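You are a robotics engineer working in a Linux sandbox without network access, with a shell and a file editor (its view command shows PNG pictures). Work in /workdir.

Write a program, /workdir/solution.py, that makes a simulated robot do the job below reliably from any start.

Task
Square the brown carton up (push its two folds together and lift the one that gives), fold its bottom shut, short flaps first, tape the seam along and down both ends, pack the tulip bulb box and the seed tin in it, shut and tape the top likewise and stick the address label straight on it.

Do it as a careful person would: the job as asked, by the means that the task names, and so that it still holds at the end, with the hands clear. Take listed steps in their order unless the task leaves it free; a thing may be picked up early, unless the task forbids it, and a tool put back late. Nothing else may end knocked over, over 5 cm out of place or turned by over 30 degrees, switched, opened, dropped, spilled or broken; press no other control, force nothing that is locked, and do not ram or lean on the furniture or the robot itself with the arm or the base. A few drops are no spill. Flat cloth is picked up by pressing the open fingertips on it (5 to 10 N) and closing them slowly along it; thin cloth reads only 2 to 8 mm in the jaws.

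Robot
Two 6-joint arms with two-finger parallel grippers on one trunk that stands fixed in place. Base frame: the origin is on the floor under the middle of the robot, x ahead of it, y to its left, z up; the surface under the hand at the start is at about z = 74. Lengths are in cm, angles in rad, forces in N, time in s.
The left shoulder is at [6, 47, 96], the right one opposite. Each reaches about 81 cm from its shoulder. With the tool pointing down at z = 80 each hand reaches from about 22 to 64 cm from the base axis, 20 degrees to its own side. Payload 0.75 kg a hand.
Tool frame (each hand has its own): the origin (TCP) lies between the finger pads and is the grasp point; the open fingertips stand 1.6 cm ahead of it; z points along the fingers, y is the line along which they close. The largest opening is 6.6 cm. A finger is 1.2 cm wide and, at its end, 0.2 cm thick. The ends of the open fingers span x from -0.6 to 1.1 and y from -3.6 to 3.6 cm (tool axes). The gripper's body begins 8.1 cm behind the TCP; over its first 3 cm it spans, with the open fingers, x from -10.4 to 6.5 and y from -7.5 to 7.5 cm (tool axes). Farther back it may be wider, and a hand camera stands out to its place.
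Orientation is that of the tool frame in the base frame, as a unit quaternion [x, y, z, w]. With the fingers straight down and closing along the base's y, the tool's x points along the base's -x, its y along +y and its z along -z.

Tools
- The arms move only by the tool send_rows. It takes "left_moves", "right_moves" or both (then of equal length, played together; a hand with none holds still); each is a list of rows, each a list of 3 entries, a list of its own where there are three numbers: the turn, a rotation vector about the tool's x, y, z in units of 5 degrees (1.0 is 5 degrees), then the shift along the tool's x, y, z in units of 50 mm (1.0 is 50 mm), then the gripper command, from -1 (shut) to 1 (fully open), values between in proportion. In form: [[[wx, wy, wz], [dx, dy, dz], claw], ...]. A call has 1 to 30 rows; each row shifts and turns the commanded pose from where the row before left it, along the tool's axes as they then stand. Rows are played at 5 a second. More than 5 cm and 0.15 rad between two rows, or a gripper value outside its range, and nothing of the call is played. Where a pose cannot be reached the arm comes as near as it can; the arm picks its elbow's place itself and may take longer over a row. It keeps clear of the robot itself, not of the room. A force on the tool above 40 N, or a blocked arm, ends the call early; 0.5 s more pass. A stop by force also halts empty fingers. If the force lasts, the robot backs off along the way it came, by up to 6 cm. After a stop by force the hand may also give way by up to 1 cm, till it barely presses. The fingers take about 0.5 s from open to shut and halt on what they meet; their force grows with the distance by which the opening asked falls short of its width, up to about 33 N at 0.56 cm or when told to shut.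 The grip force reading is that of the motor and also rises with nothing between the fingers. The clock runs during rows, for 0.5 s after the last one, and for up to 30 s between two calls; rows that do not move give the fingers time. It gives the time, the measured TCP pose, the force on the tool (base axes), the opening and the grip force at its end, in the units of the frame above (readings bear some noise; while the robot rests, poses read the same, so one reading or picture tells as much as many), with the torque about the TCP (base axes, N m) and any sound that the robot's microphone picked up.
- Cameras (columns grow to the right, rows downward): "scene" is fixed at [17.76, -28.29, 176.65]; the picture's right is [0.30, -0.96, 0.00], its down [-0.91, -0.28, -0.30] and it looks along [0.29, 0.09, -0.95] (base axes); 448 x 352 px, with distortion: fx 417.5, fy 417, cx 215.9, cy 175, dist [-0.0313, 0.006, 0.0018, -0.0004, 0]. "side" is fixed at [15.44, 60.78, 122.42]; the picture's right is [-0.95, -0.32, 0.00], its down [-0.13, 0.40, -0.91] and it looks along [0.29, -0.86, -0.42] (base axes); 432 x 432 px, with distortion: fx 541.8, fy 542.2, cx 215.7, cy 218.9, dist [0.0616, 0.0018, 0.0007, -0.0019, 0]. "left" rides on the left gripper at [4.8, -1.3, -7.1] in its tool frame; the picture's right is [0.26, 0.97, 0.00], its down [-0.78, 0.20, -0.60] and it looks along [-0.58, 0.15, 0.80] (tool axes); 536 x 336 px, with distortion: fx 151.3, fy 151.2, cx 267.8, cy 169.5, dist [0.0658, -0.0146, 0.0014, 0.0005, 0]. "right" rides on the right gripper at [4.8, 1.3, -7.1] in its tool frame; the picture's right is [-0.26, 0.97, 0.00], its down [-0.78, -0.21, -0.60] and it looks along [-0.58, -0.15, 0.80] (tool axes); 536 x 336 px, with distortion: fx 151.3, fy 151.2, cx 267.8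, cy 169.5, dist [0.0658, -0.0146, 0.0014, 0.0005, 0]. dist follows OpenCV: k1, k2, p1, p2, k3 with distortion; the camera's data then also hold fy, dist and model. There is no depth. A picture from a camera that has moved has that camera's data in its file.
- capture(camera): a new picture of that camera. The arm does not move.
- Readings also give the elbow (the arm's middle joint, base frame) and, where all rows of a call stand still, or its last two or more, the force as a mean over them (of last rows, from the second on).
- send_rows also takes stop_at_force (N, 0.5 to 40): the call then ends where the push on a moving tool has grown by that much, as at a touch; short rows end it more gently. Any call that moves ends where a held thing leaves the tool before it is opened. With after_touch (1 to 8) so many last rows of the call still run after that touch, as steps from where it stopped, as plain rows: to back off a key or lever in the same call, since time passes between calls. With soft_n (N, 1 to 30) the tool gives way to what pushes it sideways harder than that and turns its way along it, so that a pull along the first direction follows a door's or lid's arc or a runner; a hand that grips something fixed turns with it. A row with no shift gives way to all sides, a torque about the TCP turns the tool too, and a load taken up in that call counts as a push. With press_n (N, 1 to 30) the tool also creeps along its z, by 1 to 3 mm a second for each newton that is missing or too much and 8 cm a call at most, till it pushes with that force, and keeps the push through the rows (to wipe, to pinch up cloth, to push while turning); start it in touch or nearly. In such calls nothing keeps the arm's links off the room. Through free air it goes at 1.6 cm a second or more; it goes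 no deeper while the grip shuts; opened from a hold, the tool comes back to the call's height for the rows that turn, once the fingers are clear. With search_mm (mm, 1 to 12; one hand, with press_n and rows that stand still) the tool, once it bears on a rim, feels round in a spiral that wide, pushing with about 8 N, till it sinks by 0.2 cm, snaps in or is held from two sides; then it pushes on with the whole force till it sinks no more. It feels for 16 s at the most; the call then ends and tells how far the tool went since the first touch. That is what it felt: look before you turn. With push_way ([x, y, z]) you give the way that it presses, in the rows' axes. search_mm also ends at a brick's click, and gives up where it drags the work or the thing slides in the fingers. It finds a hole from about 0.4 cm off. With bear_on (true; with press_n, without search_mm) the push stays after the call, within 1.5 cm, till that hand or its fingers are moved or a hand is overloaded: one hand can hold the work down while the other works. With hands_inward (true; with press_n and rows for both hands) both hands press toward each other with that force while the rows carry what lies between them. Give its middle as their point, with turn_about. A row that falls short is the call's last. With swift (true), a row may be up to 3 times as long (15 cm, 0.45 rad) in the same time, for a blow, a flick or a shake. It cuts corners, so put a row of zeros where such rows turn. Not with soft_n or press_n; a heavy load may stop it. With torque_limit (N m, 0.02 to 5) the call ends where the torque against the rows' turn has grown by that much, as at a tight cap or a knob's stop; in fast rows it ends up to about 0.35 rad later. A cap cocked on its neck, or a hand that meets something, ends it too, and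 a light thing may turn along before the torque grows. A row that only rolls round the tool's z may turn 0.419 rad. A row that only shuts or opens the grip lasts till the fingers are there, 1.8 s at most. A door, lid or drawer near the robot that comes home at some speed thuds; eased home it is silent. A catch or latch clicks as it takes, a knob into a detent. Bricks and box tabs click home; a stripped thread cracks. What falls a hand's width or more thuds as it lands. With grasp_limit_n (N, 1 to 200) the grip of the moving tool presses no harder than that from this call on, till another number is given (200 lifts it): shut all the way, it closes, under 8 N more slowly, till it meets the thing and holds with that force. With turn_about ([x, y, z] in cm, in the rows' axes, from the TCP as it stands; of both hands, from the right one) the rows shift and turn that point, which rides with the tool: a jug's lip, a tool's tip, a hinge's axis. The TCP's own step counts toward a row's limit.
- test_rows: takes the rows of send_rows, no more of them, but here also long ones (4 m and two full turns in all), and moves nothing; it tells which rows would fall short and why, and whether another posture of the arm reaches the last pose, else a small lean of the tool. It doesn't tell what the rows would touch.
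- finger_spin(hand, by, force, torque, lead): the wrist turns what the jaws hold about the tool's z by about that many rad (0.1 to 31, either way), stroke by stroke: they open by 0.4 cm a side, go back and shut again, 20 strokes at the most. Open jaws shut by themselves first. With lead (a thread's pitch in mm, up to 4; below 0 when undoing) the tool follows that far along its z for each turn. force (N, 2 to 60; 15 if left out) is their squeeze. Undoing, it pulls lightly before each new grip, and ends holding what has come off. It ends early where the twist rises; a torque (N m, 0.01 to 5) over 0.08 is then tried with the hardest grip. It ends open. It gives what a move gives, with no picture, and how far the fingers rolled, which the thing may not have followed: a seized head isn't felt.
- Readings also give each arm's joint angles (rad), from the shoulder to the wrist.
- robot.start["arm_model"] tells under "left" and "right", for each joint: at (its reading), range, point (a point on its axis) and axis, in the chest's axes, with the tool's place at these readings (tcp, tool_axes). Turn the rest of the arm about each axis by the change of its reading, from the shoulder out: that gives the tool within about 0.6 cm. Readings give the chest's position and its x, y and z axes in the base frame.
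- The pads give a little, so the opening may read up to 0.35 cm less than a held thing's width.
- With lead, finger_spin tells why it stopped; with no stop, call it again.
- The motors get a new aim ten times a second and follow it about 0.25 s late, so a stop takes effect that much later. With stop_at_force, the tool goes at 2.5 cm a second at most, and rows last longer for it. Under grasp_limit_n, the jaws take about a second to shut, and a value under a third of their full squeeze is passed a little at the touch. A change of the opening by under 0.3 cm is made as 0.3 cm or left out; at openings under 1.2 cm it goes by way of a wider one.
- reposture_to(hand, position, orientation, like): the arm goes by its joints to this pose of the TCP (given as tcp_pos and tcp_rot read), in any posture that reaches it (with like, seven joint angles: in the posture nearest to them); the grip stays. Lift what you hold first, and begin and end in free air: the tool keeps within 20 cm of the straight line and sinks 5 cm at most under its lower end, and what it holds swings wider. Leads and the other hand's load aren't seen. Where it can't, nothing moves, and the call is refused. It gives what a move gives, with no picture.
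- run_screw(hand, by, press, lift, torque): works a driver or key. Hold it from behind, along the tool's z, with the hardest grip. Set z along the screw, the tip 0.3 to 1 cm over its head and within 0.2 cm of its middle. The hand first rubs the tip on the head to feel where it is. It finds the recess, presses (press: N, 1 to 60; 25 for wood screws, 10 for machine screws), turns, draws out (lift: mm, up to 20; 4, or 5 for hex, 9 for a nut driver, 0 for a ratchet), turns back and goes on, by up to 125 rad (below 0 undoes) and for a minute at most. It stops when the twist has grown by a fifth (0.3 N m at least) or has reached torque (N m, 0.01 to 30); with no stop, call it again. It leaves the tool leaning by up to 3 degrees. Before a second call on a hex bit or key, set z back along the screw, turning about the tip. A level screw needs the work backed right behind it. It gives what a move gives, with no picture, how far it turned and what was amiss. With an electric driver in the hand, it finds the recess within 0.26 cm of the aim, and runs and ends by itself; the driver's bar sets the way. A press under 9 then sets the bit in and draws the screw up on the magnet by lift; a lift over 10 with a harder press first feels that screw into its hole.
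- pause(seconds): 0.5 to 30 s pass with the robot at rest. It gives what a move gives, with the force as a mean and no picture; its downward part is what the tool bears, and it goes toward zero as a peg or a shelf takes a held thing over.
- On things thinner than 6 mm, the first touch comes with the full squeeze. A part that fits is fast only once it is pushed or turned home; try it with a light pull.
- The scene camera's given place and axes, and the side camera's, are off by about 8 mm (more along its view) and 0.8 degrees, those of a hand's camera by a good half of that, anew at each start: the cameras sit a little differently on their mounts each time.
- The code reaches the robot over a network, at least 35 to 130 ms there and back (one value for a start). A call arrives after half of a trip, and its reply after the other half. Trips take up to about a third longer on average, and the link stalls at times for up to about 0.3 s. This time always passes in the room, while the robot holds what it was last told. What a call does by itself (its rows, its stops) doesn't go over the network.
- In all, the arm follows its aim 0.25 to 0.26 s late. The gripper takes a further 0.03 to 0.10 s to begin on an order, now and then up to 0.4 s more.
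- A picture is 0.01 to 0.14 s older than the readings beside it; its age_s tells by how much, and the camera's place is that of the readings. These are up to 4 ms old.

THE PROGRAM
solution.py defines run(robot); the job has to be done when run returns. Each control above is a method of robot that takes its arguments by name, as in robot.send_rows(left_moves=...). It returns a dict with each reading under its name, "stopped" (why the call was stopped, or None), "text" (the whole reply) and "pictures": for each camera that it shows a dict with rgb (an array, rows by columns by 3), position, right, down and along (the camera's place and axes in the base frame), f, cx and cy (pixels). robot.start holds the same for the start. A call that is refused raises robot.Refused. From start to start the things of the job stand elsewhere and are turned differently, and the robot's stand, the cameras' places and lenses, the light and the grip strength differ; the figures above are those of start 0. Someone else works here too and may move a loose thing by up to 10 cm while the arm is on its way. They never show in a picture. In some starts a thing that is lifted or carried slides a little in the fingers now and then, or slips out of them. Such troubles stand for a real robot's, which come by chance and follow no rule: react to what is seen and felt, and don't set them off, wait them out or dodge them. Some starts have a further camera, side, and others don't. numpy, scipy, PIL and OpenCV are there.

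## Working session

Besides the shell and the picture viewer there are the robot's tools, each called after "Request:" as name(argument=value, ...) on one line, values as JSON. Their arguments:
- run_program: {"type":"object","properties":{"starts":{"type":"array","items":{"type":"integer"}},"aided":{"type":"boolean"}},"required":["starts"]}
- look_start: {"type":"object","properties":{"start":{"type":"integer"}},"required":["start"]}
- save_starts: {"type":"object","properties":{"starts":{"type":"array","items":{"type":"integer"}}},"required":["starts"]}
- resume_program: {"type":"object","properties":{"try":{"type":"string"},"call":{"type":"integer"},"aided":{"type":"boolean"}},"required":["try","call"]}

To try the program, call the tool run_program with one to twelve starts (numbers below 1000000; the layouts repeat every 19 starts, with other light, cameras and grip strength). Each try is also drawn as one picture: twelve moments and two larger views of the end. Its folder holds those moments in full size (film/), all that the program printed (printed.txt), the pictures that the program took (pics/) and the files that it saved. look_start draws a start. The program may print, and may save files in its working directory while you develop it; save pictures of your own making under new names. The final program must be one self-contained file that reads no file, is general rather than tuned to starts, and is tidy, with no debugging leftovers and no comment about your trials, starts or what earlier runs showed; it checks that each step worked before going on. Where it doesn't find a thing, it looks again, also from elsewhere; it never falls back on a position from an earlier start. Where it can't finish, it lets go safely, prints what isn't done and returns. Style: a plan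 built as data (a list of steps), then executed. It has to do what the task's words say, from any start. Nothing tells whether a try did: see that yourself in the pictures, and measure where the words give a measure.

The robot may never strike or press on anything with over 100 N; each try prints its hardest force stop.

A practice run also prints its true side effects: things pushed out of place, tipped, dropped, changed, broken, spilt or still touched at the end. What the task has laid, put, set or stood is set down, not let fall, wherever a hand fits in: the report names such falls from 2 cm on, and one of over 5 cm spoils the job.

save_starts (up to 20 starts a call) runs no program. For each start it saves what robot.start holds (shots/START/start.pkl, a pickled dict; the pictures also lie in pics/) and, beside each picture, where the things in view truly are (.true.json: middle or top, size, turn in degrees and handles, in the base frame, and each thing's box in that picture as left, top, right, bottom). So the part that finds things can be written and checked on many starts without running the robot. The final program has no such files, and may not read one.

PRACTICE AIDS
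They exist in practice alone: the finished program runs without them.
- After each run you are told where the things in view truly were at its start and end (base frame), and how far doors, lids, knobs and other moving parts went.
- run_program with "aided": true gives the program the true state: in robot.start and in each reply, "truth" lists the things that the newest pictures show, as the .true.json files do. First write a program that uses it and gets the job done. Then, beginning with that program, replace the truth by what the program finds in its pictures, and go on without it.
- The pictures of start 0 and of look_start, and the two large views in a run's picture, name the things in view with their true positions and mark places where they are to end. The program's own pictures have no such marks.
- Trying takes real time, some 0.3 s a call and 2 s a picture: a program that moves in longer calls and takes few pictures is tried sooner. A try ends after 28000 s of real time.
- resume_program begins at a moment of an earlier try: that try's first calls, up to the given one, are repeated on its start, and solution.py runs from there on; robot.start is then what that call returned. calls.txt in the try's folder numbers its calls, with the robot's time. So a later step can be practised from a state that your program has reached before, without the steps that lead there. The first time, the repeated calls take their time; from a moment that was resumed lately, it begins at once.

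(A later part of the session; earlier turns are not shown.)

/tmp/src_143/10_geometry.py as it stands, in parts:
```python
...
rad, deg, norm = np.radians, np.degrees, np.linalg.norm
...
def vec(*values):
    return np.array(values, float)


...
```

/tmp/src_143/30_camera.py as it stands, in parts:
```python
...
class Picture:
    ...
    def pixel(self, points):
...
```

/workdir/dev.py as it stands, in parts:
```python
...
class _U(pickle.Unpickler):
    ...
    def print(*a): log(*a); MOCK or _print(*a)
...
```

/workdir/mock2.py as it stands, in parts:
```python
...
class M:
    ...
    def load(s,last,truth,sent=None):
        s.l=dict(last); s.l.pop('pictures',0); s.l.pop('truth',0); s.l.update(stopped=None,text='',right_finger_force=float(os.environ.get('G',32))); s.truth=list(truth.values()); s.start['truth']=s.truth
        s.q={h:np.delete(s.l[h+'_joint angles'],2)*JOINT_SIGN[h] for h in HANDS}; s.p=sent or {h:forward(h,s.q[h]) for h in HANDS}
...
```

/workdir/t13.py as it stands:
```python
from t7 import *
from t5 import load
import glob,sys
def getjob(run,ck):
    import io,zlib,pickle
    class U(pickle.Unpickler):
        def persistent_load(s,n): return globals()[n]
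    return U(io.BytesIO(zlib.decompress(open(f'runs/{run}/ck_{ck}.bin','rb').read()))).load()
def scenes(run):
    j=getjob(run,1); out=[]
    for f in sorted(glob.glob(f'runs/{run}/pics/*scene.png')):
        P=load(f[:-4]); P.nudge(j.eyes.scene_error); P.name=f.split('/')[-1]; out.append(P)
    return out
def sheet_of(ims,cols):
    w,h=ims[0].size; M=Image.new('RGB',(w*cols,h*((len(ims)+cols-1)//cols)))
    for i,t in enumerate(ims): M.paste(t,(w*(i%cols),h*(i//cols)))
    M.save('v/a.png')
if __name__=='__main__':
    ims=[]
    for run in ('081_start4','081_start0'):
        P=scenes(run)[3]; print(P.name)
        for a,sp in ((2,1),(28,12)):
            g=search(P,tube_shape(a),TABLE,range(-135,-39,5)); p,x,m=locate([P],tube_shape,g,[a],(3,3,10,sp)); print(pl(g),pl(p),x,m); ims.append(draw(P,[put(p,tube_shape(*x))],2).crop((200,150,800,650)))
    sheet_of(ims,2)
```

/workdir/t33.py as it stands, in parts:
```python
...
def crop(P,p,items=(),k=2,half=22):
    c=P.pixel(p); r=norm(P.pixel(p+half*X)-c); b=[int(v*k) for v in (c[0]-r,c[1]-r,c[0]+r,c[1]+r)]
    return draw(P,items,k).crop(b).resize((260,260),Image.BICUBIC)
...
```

```bash
cd /workdir; cat > t91.py <<'E'
# t91.py RUN x,y,z half first last : scene crops in order
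from t33 import *
import sys
run=sys.argv[1]; p=vec(*eval(sys.argv[2])); half=float(sys.argv[3]); ims=[]
from PIL import ImageDraw
fs=sorted(glob.glob(f'runs/{run}/pics/*scene.png'),key=lambda f:int(f.split('/')[-1].split('_')[0]))
print([f.split('/')[-1][:-10] for f in fs])
for f in fs[int(sys.argv[4]):int(sys.argv[5])]:
    P=load(f[:-4]); c=P.pixel(p); r=norm(P.pixel(p+half*X)-c)
    im=Image.open(f).convert('RGB').crop([int(v) for v in (c[0]-r,c[1]-r,c[0]+r,c[1]+r)]).resize((300,300),Image.BICUBIC); ImageDraw.Draw(im).text((3,3),f.split('/')[-1][:-10],fill='yellow'); ims.append(im)
sheet_of(ims,4)
E
python3 t91.py 143_start292 36,-12,90 24 -8 99
```

```text
['000', '006', '037', '068', '074', '096', '116', '135', '154', '191', '198', '233', '240', '254', '269', '284', '296', '317', '321', '336', '350', '364', '378']
```

View /workdir/v/a.png

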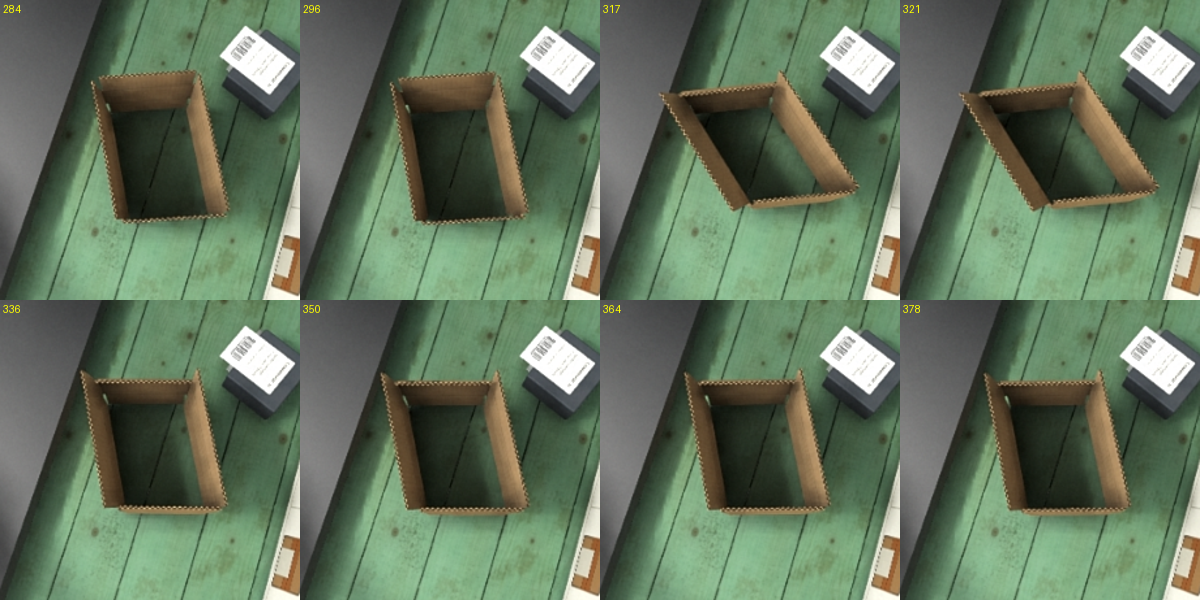

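```bash
cd /workdir && ls src && wc -l src/* && ls runs | tail -15
```

```text
10_geometry.py
20_rig.py
30_camera.py
35_fit.py
40_things.py
45_job.py
55_square.py
60_close.py
65_tape.py
70_pack.py
75_label.py
80_plan.py
85_steps.py
   219 src/10_geometry.py
   265 src/20_rig.py
   252 src/30_camera.py
   102 src/35_fit.py
   118 src/40_things.py
   210 src/45_job.py
   224 src/55_square.py
   198 src/60_close.py
   262 src/65_tape.py
   199 src/70_pack.py
    99 src/75_label.py
   225 src/80_plan.py
   298 src/85_steps.py
  2671 total
141_start279
142_start249
143_start285
143_start287
143_start288
143_start290
143_start292
143_start294
143_start296
143_start297
143_start298
143_start299
143_start302
143_start303
mock
```

```bash
cd /workdir && cat src/60_close* src/85_steps*
```

```text
# ---------------------------------------------------------------- folding an end shut

def beside_flap(angle, radius, off):
    """How far inward and up from its crease a point lies that is off the outside of a bent flap."""
    return radius * sin(angle) - off * cos(angle), radius * cos(angle) + off * sin(angle)


def at_short_flap(box, side, angle, az, pitch, off=0.4, up=0):
    inward, z = beside_flap(angle, np.interp(angle, (30, 75, 135, 160), (6.3, 4.0, 3.5, 3.3)), off)
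    return box.tool(side * (LONG - inward), 0, z - 0.4 + up, 90 + 90 * side + az, pitch, 90 * side)


def at_far_flap(box, angle, off=0.5, back=0):
    inward, z = beside_flap(angle, np.interp(angle, (30, 90), (6.2, 5.5)), off)
    flat = np.interp(angle, (30, 85), (0, 1))  # at first, the finger's shank keeps off the flap's corner
    pose = box.tool(-5.2 - back, WIDE - inward, z, 14 * flat - 41, 26, -13 * flat)
    return shifted(pose, 3.4 * pose.R[:, 1])


def across_seam(box):
    return box.tool(6.6, -1, 0.4, -35, 28)


def round_gun(box):
    return box.tool(5.5, 9.5, 0.4, -18, 28)


def beside_seam(box):
    pose = box.tool(1, 5.7, 0.4, -42, 28)
    return shifted(pose, -box.way(np.clip(stretch("left", pose) - 57.5, 0, 4)))


def crease_short_flaps(job):
    """Fold both short flaps in at once, so that the pushes cancel; the spread fingertips keep the walls square."""
    rig, box = job.rig, job.box

    def hand(side, angle, off=0.5, up=0):
        inward, z = beside_flap(angle, np.interp(angle, (60, 96), (6.2, 4.6)), off)
        return box.tool(side * (LONG - inward), 0, z - 0.4 + up, 90 + 90 * side, 60)

    def go(*stages, push=0, **options):
        rig.move(left=[hand(-1, *stage) for stage in stages], right=[hand(1, *stage) for stage in stages],
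                 push={"left": box.way(push), "right": box.way(-push)}, **options)

    rig.left.grip = rig.right.grip = 1
    rig.fly(**{name: [hand(side, 0, 3, 8), hand(side, 0, 2), hand(side, 96)] for name, side in zip(HANDS, (-1, 1))})
    go((0, 2))
    rig.settle(*HANDS)
    go((0, 0.8), step=1.3)
    go((16,), push=3, step=1)
    go((32,), (48,), push=2.5, step=1)
    job.trace("box")
    go((64,), (80,), (96,), step=1, hold=5)
    job.trace("box")
    go((60, 1), (40, 2.5, 2), (0, 4, 10), step=2)


def pin_short_flaps(job):
    """Overbend the right short flap, hold the left one, and wedge the right fingers between their tips."""
    rig, box = job.rig, job.box

    def left(angle, off=0.4, up=0):
        return at_short_flap(box, -1, angle, -25, np.interp(angle, (45, 100), (20, 25)), off, up)

    def right(angle, off=0.4, up=0):
        return at_short_flap(box, 1, angle, 0, np.interp(angle, (110, 150), (60, 78)), off, up)

    def wedge(z, roll=-90, s=0):
        return box.tool(s, -3.9, z, 180, 90, roll)

    def level():
        """The wedge with the flaps level: the narrower the jaws, the farther up the tapered fingers the flaps are."""
        return wedge(max(rig.right.width - 6.55, -2.45))

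    def spread(z):
        """Open the jaws between the flaps' tips till they stall or the flaps lift the hand; give their width."""
        rig.jaws(right=grip_for(3.6))
        rig.move(right=wedge(z), step=1)
        rig.settle("right")
        height = rig.right.pose.p[2]
        for width in np.arange(3.92, 6.6, 0.32):
            before = rig.right.width
            rig.jaws(rows=1, right=grip_for(width))
            if rig.right.width - before < 0.17 or rig.right.pose.p[2] > height + 0.3:
                break
        job.trace("az", z, width, rig.right.width, rig.right.pose.p[2] - height)
        return rig.right.width

    over = [wedge(9, 90, 5), wedge(9, 0, 5), wedge(9, -90, 5), wedge(5), wedge(2)]
    rig.left.grip = rig.right.grip = -1
    rig.fly(left=[left(45, 1, 8), left(100), at_far_flap(box, 0, 2.5, 12), at_far_flap(box, 90),
                  across_seam(box), beside_seam(box)],
            right=[right(45, 1, 10), right(150), *over, wedge(-2)])
    rig.move(left=left(40, 1, 1), right=right(40, 1, 1))
    rig.settle(*HANDS, within=0.25)
    angles = range(60, 151, 15)
    rig.move(step=1, hold=15, push={"left": -7 * Z},
             left=[left(min(angle, 100)) for angle in angles], right=[right(angle) for angle in angles])
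    rig.move(left=left(82), push={"left": -3 * Z})
    rig.move(right=[right(120), right(90, 1.5), right(70, 2, 1), *over], swing=0.14)
    rig.settle("right")
    expect(spread(-0.3) < 5.6 or spread(-1.1) < 5.9, "the fingers did not catch the short flaps")
    width = rig.right.width
    rig.jaws(rows=1, right=grip_for(width - 0.35))
    rig.jaws(rows=1, right=grip_for(width + 0.08))
    rig.move(right=level(), step=0.5, hold=1, push={"right": -4 * Z})
    for _ in range(3):
        above = rig.right.pose.p[2] - level().p[2]
        if above > 0.15:
            rig.move(right=shifted(rig.right.target, -min(above, 0.5) * Z), hold=1)
    rig.move(right=level())
    expect(rig.right.pose.p[2] < level().p[2] + 0.8, "the short flaps did not go down")
    rig.move(left=[left(80, 1.2), shifted(left(80, 1.7), box.way(-8))], push={"left": 0 * Z})


def fold_far_flap(job):
    """One left finger folds the far long flap; the other then hooks the far wall."""
    rig, box, wedge = job.rig, job.box, job.rig.right.target

    def lag():
        return box.R.T @ (rig.left.pose.p - rig.left.target.p)

    def stroke():
        """Tell whether the flap went down; where it jams, the right hand's camera makes more room for it."""
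        rig.move(left=at_far_flap(box, 0, 2))
        rig.settle("left")
        rig.move(left=at_far_flap(box, 0))
        for angle in (20, 45, 70, 90):
            rig.move(left=at_far_flap(box, angle), right=rig.right.target, step=0.7,
                     push={"left": -9 * box.way(0, cos(angle), sin(angle)), "right": box.way(0, 5 * cos(angle), -4)})
            job.trace("az", angle, lag())
            if lag()[1] > 0.9:  # a short flap that stands too high is in the way
                sink = np.clip(box.local(tip_of(rig.right.pose))[2] - max(rig.right.width - 7, -2.7), 0, 0.45)
                rig.move(right=shifted(rig.right.target, -sink * Z), hold=4)
            if norm(lag()) > 2.8 or angle >= 70 and (norm(lag()) > 2 or lag()[2] < -1):
                rig.move(left=rig.left.pose, right=shifted(wedge, box.way(0, -0.6, 0.3)), step=1,
                         push={"left": 0 * Z, "right": -4 * Z})
                rig.move(left=[shifted(rig.left.target, box.way(-4, 0, 8)), shifted(at_far_flap(box, 0, 2), 4 * Z)], step=1.5)
                return False
        return True

    rig.move(left=[at_far_flap(box, 0, 2.5, back) for back in (12, 3)], grip={"left": 1})
    job.flaps = STRAINED
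    expect(stroke() or stroke(), "the far flap did not fold")
    job.flaps = AJAR
    rig.press(left=-13 * Z)
    rig.jaws(rows=2, right=-0.5)
    rig.move(right=[shifted(rig.right.target, box.way(*by)) for by in ((0, 0, 2), (0, -0.5, 5), (8, 0, 14))],
             step=1.5, push={"right": 0 * Z})


def catch_far_flap(job):
    """Press the folded far flap down again."""
    rig, way = job.rig, [at_far_flap(job.box, angle) for angle in (20, 45, 70, 90)]
    rig.left.grip = 1
    rig.fly(left=[shifted(way[0], 6 * Z), *way, across_seam(job.box), beside_seam(job.box)])
    rig.move(left=way, step=1, push={"left": -5 * Z})
    rig.press(left=-13 * Z)


def fold_near_flap(job, force):
    rig, box = job.rig, job.box

    def right(angle, off=0.4):
        inward, z = beside_flap(angle, np.interp(angle, (10, 90), (6.5, 4.5)), off)
        return box.tool(0, inward + 3.3 - WIDE, z, 180, 55)

    rig.right.grip = 1
    rig.fly(right=[shifted(right(0, 2), box.way(2, 0, 10)), right(0, 2), right(90)])
    rig.move(right=right(0, 2))
    rig.settle("right")
    rig.move(right=right(0))
    hook = rig.left.target
    for angle in (20, 45, 70, 90):
        rig.move(left=hook, right=right(angle), step=0.7,
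                 push={"left": box.way(0, -1.2 * force * cos(angle), -13),
                       "right": force * box.way(0, cos(angle), -sin(angle))})
    rig.press(right=-14 * Z)


def shift_hold(rig, hand, way, force, grip=1):
    """Lift a hand off the carton, take it over the poses of way, and press it down at the last."""
    rig.press(rows=1, **{hand: 0 * Z})
    rig.move(grip={hand: grip}, **{hand: [shifted(pose, 2.3 * Z) for pose in (rig.arms[hand].target, *way)]})
    rig.settle(hand, within=0.25)
    rig.move(step=1, **{hand: way[-1]})
    rig.press(rows=3, **{hand: -force * Z})


def hand_over_flaps(job):
    """Hand over hand, till the left fingers hold both flaps near the right end."""
    rig, box = job.rig, job.box
    shift_hold(rig, "left", [box.tool(-6, 0, 0.4, -25, 26)], 15)
    shift_hold(rig, "right", [box.tool(9.7, 0.6, 0.4, 180, 50)], 14)
    shift_hold(rig, "left", [across_seam(box)], 20)
    rig.move(right=[shifted(rig.right.target, box.way(*by)) for by in ((0, 0, 2), (8, 0, 14))], push={"right": 0 * Z})


# ---------------------------------------------------------------- the steps and their checks

def calibrate(job):
    job.rig.park()
    views = job.eyes.survey("left") + job.eyes.survey("right")
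    expect(len(views) > 5, "the hand cameras did not make out the table")
    misfit = job.eyes.calibrate(views)
    job.trace("misfit", misfit)
    for hand in HANDS:
        expect(sum(view[0] == hand and m < 60 for view, m in zip(views, misfit)) > 3, f"the {hand} views disagree")


def take_stock(job):
    job.find_label()
    job.find_table()
    job.find_gun()
    job.find_lying_carton()
    for item in (TULIPS, TIN):
        job.find_item(item)
    job.places = {"gun": job.gun, "flat": lying_place(job),
                  "bottom": standing_place(job, ON_FLAPS, standing_needs(ON_FLAPS), 67.5, 12),
                  "packing": standing_place(job, ON_BOTTOM, standing_needs(ON_BOTTOM)[:1], 59, 24),
                  "top": standing_place(job, ON_BOTTOM, standing_needs(ON_BOTTOM), 66.5, 12)}
    job.trace("places")


def clear_way(job, item):
    room = working_room(job)
    if item_strain(job, item, job.find_item(item), room) > 0.1:
        move_item(job, item, waiting_place(job, item, room))
        expect(item_strain(job, item, job.find_item(item), room) < 1, f"the {item.name} is still in the way")


def place_carton(job):
    def off():
        return max(norm(job.flat.at(s) - goal.at(s)) for s in (0, FLAT))

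    def good():
        return off() < 1.5 or off() < 4 and lying_strain(job, job.flat) < lying_strain(job, goal) + 1 + 2 * job.attempt

    goal = job.places["flat"]
    job.find_lying_carton()
    if not good():
        slide_carton(job, goal)
        job.find_lying_carton()
        expect(good(), "the flat carton did not come along")


def open_carton(job):
    job.find_lying_carton()
    if job.angle < 12:
        place_carton(job)
        crack_carton(job, 24 + 3 * min(job.attempt, 3), (0.32, 0.38, 0.26, 0.45)[job.attempt % 4])
        job.find_lying_carton()
    expect(job.angle >= 12, "the fold did not give")


def square_carton(job):
    job.find_lying_carton()
    overbend_carton(job, best_shift(job, job.flat, lying_needs()[-1], pinch_needs(85))[1])
    job.find_lying_carton()
    expect(72 < job.angle < 105, "the carton is not square")


def raise_carton(job):
    if not job.box or job.seek_box(job.eyes.look(), job.box, OPEN)[-1] < 0.6:
        job.find_lying_carton()
        stand_carton(job, job.places["bottom"], *pinch_ways(job)[job.attempt])
    job.find_box(job.box, OPEN)


def bring_carton(job, stage, within=2):
    """Shift the carton till it stands at its place for a stage, or nearly."""
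    goal = job.places[stage]
    for attempt in range(5):
        job.find_box(job.box, job.flaps)
        (along, aside, _), turned = job.box.local(goal.p), abs(goal.yaw - job.box.yaw)
        if max(np.hypot(along, aside), turned / 3, abs(job.shear) / 2 * (job.flaps == OPEN)) < within + max(attempt - 2, 0):
            return
        expect(attempt < 4, "the carton did not come along")
        cramped = job.clearance(hand_points(squeezing((job.box, 0, 2))["left"]), job.box) < -0.3
        if job.flaps != SHUT and (stage == "bottom" or cramped):
            tow_carton(job, goal)
        elif job.flaps != SHUT and max(abs(along), turned / 3) < min(abs(aside), 3):
            tow_carton(job, job.box.moved(t=aside))
        else:
            shift_carton(job, goal)


def fold_short_flaps(job, stage):
    job.flaps = OPEN
    bring_carton(job, stage, 3)
    yaw = job.box.yaw
    crease_short_flaps(job)
    job.rig.park()
    job.find_box(job.box, CREASED)
    expect(abs(job.box.yaw - yaw) < 20, "the carton gave way")


def fold_first_long_flap(job, stage):
    bring_carton(job, stage, 3.5)
    if job.flaps == AJAR:
        catch_far_flap(job)
    else:
        pin_short_flaps(job)
        job.trace("box")
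        fold_far_flap(job)
    job.trace("box")


def fold_second_long_flap(job):
    holding, job.holding, job.flaps = job.holding, None, AJAR
    if holding != across_seam:
        fold_near_flap(job, 0 if holding else 6)
        job.trace("box")
        hand_over_flaps(job)
        job.rig.park("right")
    job.find_box(job.box, SHUT, lookouts=())
    job.holding = across_seam


def fetch_gun(job):
    job.find_box(job.box, SHUT, lookouts=())
    job.find_gun()
    free_gun(job)
    take_gun(job)


def tape_seam(job):
    rig, strip = job.rig, Strip(job)
    strip.start()
    strip.run_along()
    strip.finish()
    rig.move(left=[shifted(rig.left.target, by) for by in (3 * Z, job.box.way(-10, 8, 14))], push={"left": 0 * Z})
    job.holding = None
    rig.park("left")


def put_gun_back(job):
    if not job.held:
        job.find_box(job.box, SHUT)
        job.find_gun()
        free_gun(job)
    if not job.held and not job.gun_at_home:
        job.rig.left.grip = 1
        job.rig.fly(left=shifted(across_seam(job.box), 3 * Z))
        take_gun(job)
        job.rig.park("left")
    if job.held:
        return_gun(job)
        job.find_gun()
    expect(job.gun_at_home, "the tape gun is out of place")
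    job.find_box(job.box, SHUT)


def turn_carton(job):
    if job.flaps == SHUT:
        bring_carton(job, "bottom", 3.5 if job.attempt == 0 else 1)
        turn_over(job)
    job.find_box(job.box, OPEN)


def pack_item(job, item):
    def contents():
        return job.cover("card", job.box.moved(z=-3), LONG - 0.5, WIDE - 0.5)[1]

    def inside():
        job.find_box(job.box, OPEN)
        return (contents() > job.filled + item.length * item.width / 2.2
                or box_block(job.box).distance(job.find_item(item).p, level=True) < 0)

    if not inside():
        room = job.box.world(sheet(both_ways(LONG), both_ways(WIDE), -5))
        if item_strain(job, item, job.items[item], room) > 3:
            move_item(job, item, waiting_place(job, item, room))
            job.find_item(item)
        pack(job, item)
        expect(inside(), f"the {item.name} is not in the carton")
    job.filled = contents()


def clear_feeder(job):
    job.find_label()
    job.places["labelling"] = labelling_place(job)
    job.trace("az", job.box.local(job.places["labelling"].p), job.places["labelling"].yaw - job.box.yaw)
    bring_carton(job, "labelling", 1.8)


def fetch_label(job):
    job.find_label()
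    grips = label_grips(job)
    grip = min(grips, key=lambda grip: label_strain(job, job.box, *grip))
    job.trace("az", grip[:2], label_strain(job, job.box, *grip), grip[3], job.rig.left.posture(to_label(job.label, *grip[:2]) + to_carton(job.box, grip[0]))[0])
    take_label(job, *grip[:2])
    ahead = Place(tip_of(job.rig.left.pose), job.box.yaw).moved(4, 0, -2)
    expect(job.cover("metal", ahead, 3, 4)[0] > 8, "the label is not in the fingers")


def label_carton(job):
    stick_label(job)
    job.find_box(job.box, SHUT)
    label, _ = job.find("label", lambda picture: locate([picture], label_shape, job.box.moved(t=LABEL_SIDE)), 0.5)
    expect(abs(label.yaw - job.box.yaw) < 10, "the label is not straight")


# back: how many steps to repeat before a new try; vital: whether the later steps depend on this one
Step = namedtuple("Step", "what action details tries back vital", defaults=((), 1, 0, True))

PLAN = [
    Step("calibrate the arms", calibrate, tries=2),
    Step("find the things", take_stock, tries=2),
    Step("stand the tulip bulb box out of the way", clear_way, (TULIPS,), 4),
    Step("stand the seed tin out of the way", clear_way, (TIN,), 4),
    Step("slide the flat carton to where there is room", place_carton, tries=7),
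    Step("push the folds together and lift one", open_carton, tries=12),
    Step("square the carton up", square_carton, tries=3),
    Step("stand the carton bottom up", raise_carton, tries=3),
    Step("fold the bottom's short flaps", fold_short_flaps, ("bottom",), 2),
    Step("fold the bottom's far long flap", fold_first_long_flap, ("bottom",), 4),
    Step("fold the bottom's near long flap", fold_second_long_flap, tries=3, back=1),
    Step("take the tape gun", fetch_gun, tries=8),
    Step("tape the bottom", tape_seam, tries=4, back=2),
    Step("put the tape gun back", put_gun_back, tries=8),
    Step("turn the carton over", turn_carton, tries=3),
    Step("pack the tulip bulb box", pack_item, (TULIPS,), 5),
    Step("pack the seed tin", pack_item, (TIN,), 5),
    Step("slide the carton to where both arms reach it", bring_carton, ("top",), 2),
    Step("fold the top's short flaps", fold_short_flaps, ("top",), 2),
    Step("fold the top's far long flap", fold_first_long_flap, ("top",), 4),
    Step("fold the top's near long flap", fold_second_long_flap, tries=3, back=1),
    Step("take the tape gun again", fetch_gun, tries=8),
    Step("tape the top", tape_seam, tries=4, back=2),
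    Step("put the tape gun back again", put_gun_back, tries=4, vital=False),
    Step("make room at the label feeder", clear_feeder, tries=2),
    Step("peel the label off the feeder", fetch_label, tries=3),
    Step("stick the label on", label_carton),
]


def back_off(rig, arm):
    """Take the load off the fingers, whether they squeeze or spread, and draw them back."""
    if arm.grip < grip_for(arm.width - 0.15):
        rig.jaws(**{arm.hand: 1})
    elif grip_for(arm.width) < arm.grip < 1:
        rig.jaws(**{arm.hand: grip_for(arm.width / 2)})
    back = shifted(arm.target, 2 * Z - 5 * arm.target.R[:, 2])
    if not arm.parked and arm.leeway(arm.goal, [arm.target, back]) > 0:
        rig.move(**{arm.hand: back}, step=1.5)


def let_go(job, hands):
    """Stop pushing, lay the gun down and take the hands clear; tell whether that worked."""
    rig = job.rig
    for _ in range(3):
        try:
            if job.held and 1.5 < rig.right.width < 4.5:
                return_gun(job)
            job.held = None
            rig.right.bear()
            rig.play({hand: [rig.arms[hand].q] * 3 for hand in hands}, push=dict.fromkeys(hands, 0 * Z))
            for hand in hands:
                back_off(rig, rig.arms[hand])
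            rig.park(*hands)
            return True
        except (Trouble, rig.robot.Refused) as trouble:
            print(f"Trouble with letting go: {trouble}")
    return False


def carry_out(job, plan, done=0):
    """Work through the plan; give the steps that are not done."""
    failures, skipped = [0] * len(plan), []
    while done < len(plan):
        step, job.attempt = plan[done], failures[done]
        job.trace("step", done)
        try:
            step.action(job, *step.details)
            done += 1
        except (Trouble, ValueError, job.rig.robot.Refused) as trouble:
            print(f"Trouble with '{step.what}': {trouble}")
            failures[done] += 1
            spent = failures[done] == step.tries
            if not let_go(job, HANDS[bool(job.holding):]) or spent and step.vital:
                let_go(job, HANDS)
                break
            skipped += [step] * spent
            done += 1 if spent else -step.back
    return skipped + plan[done:]


def run(robot):
    undone = carry_out(Job(robot), PLAN)
    if undone:
        print("Not done:", "; ".join(step.what for step in undone))
    else:
        print("The carton is packed, taped and labelled.")
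```

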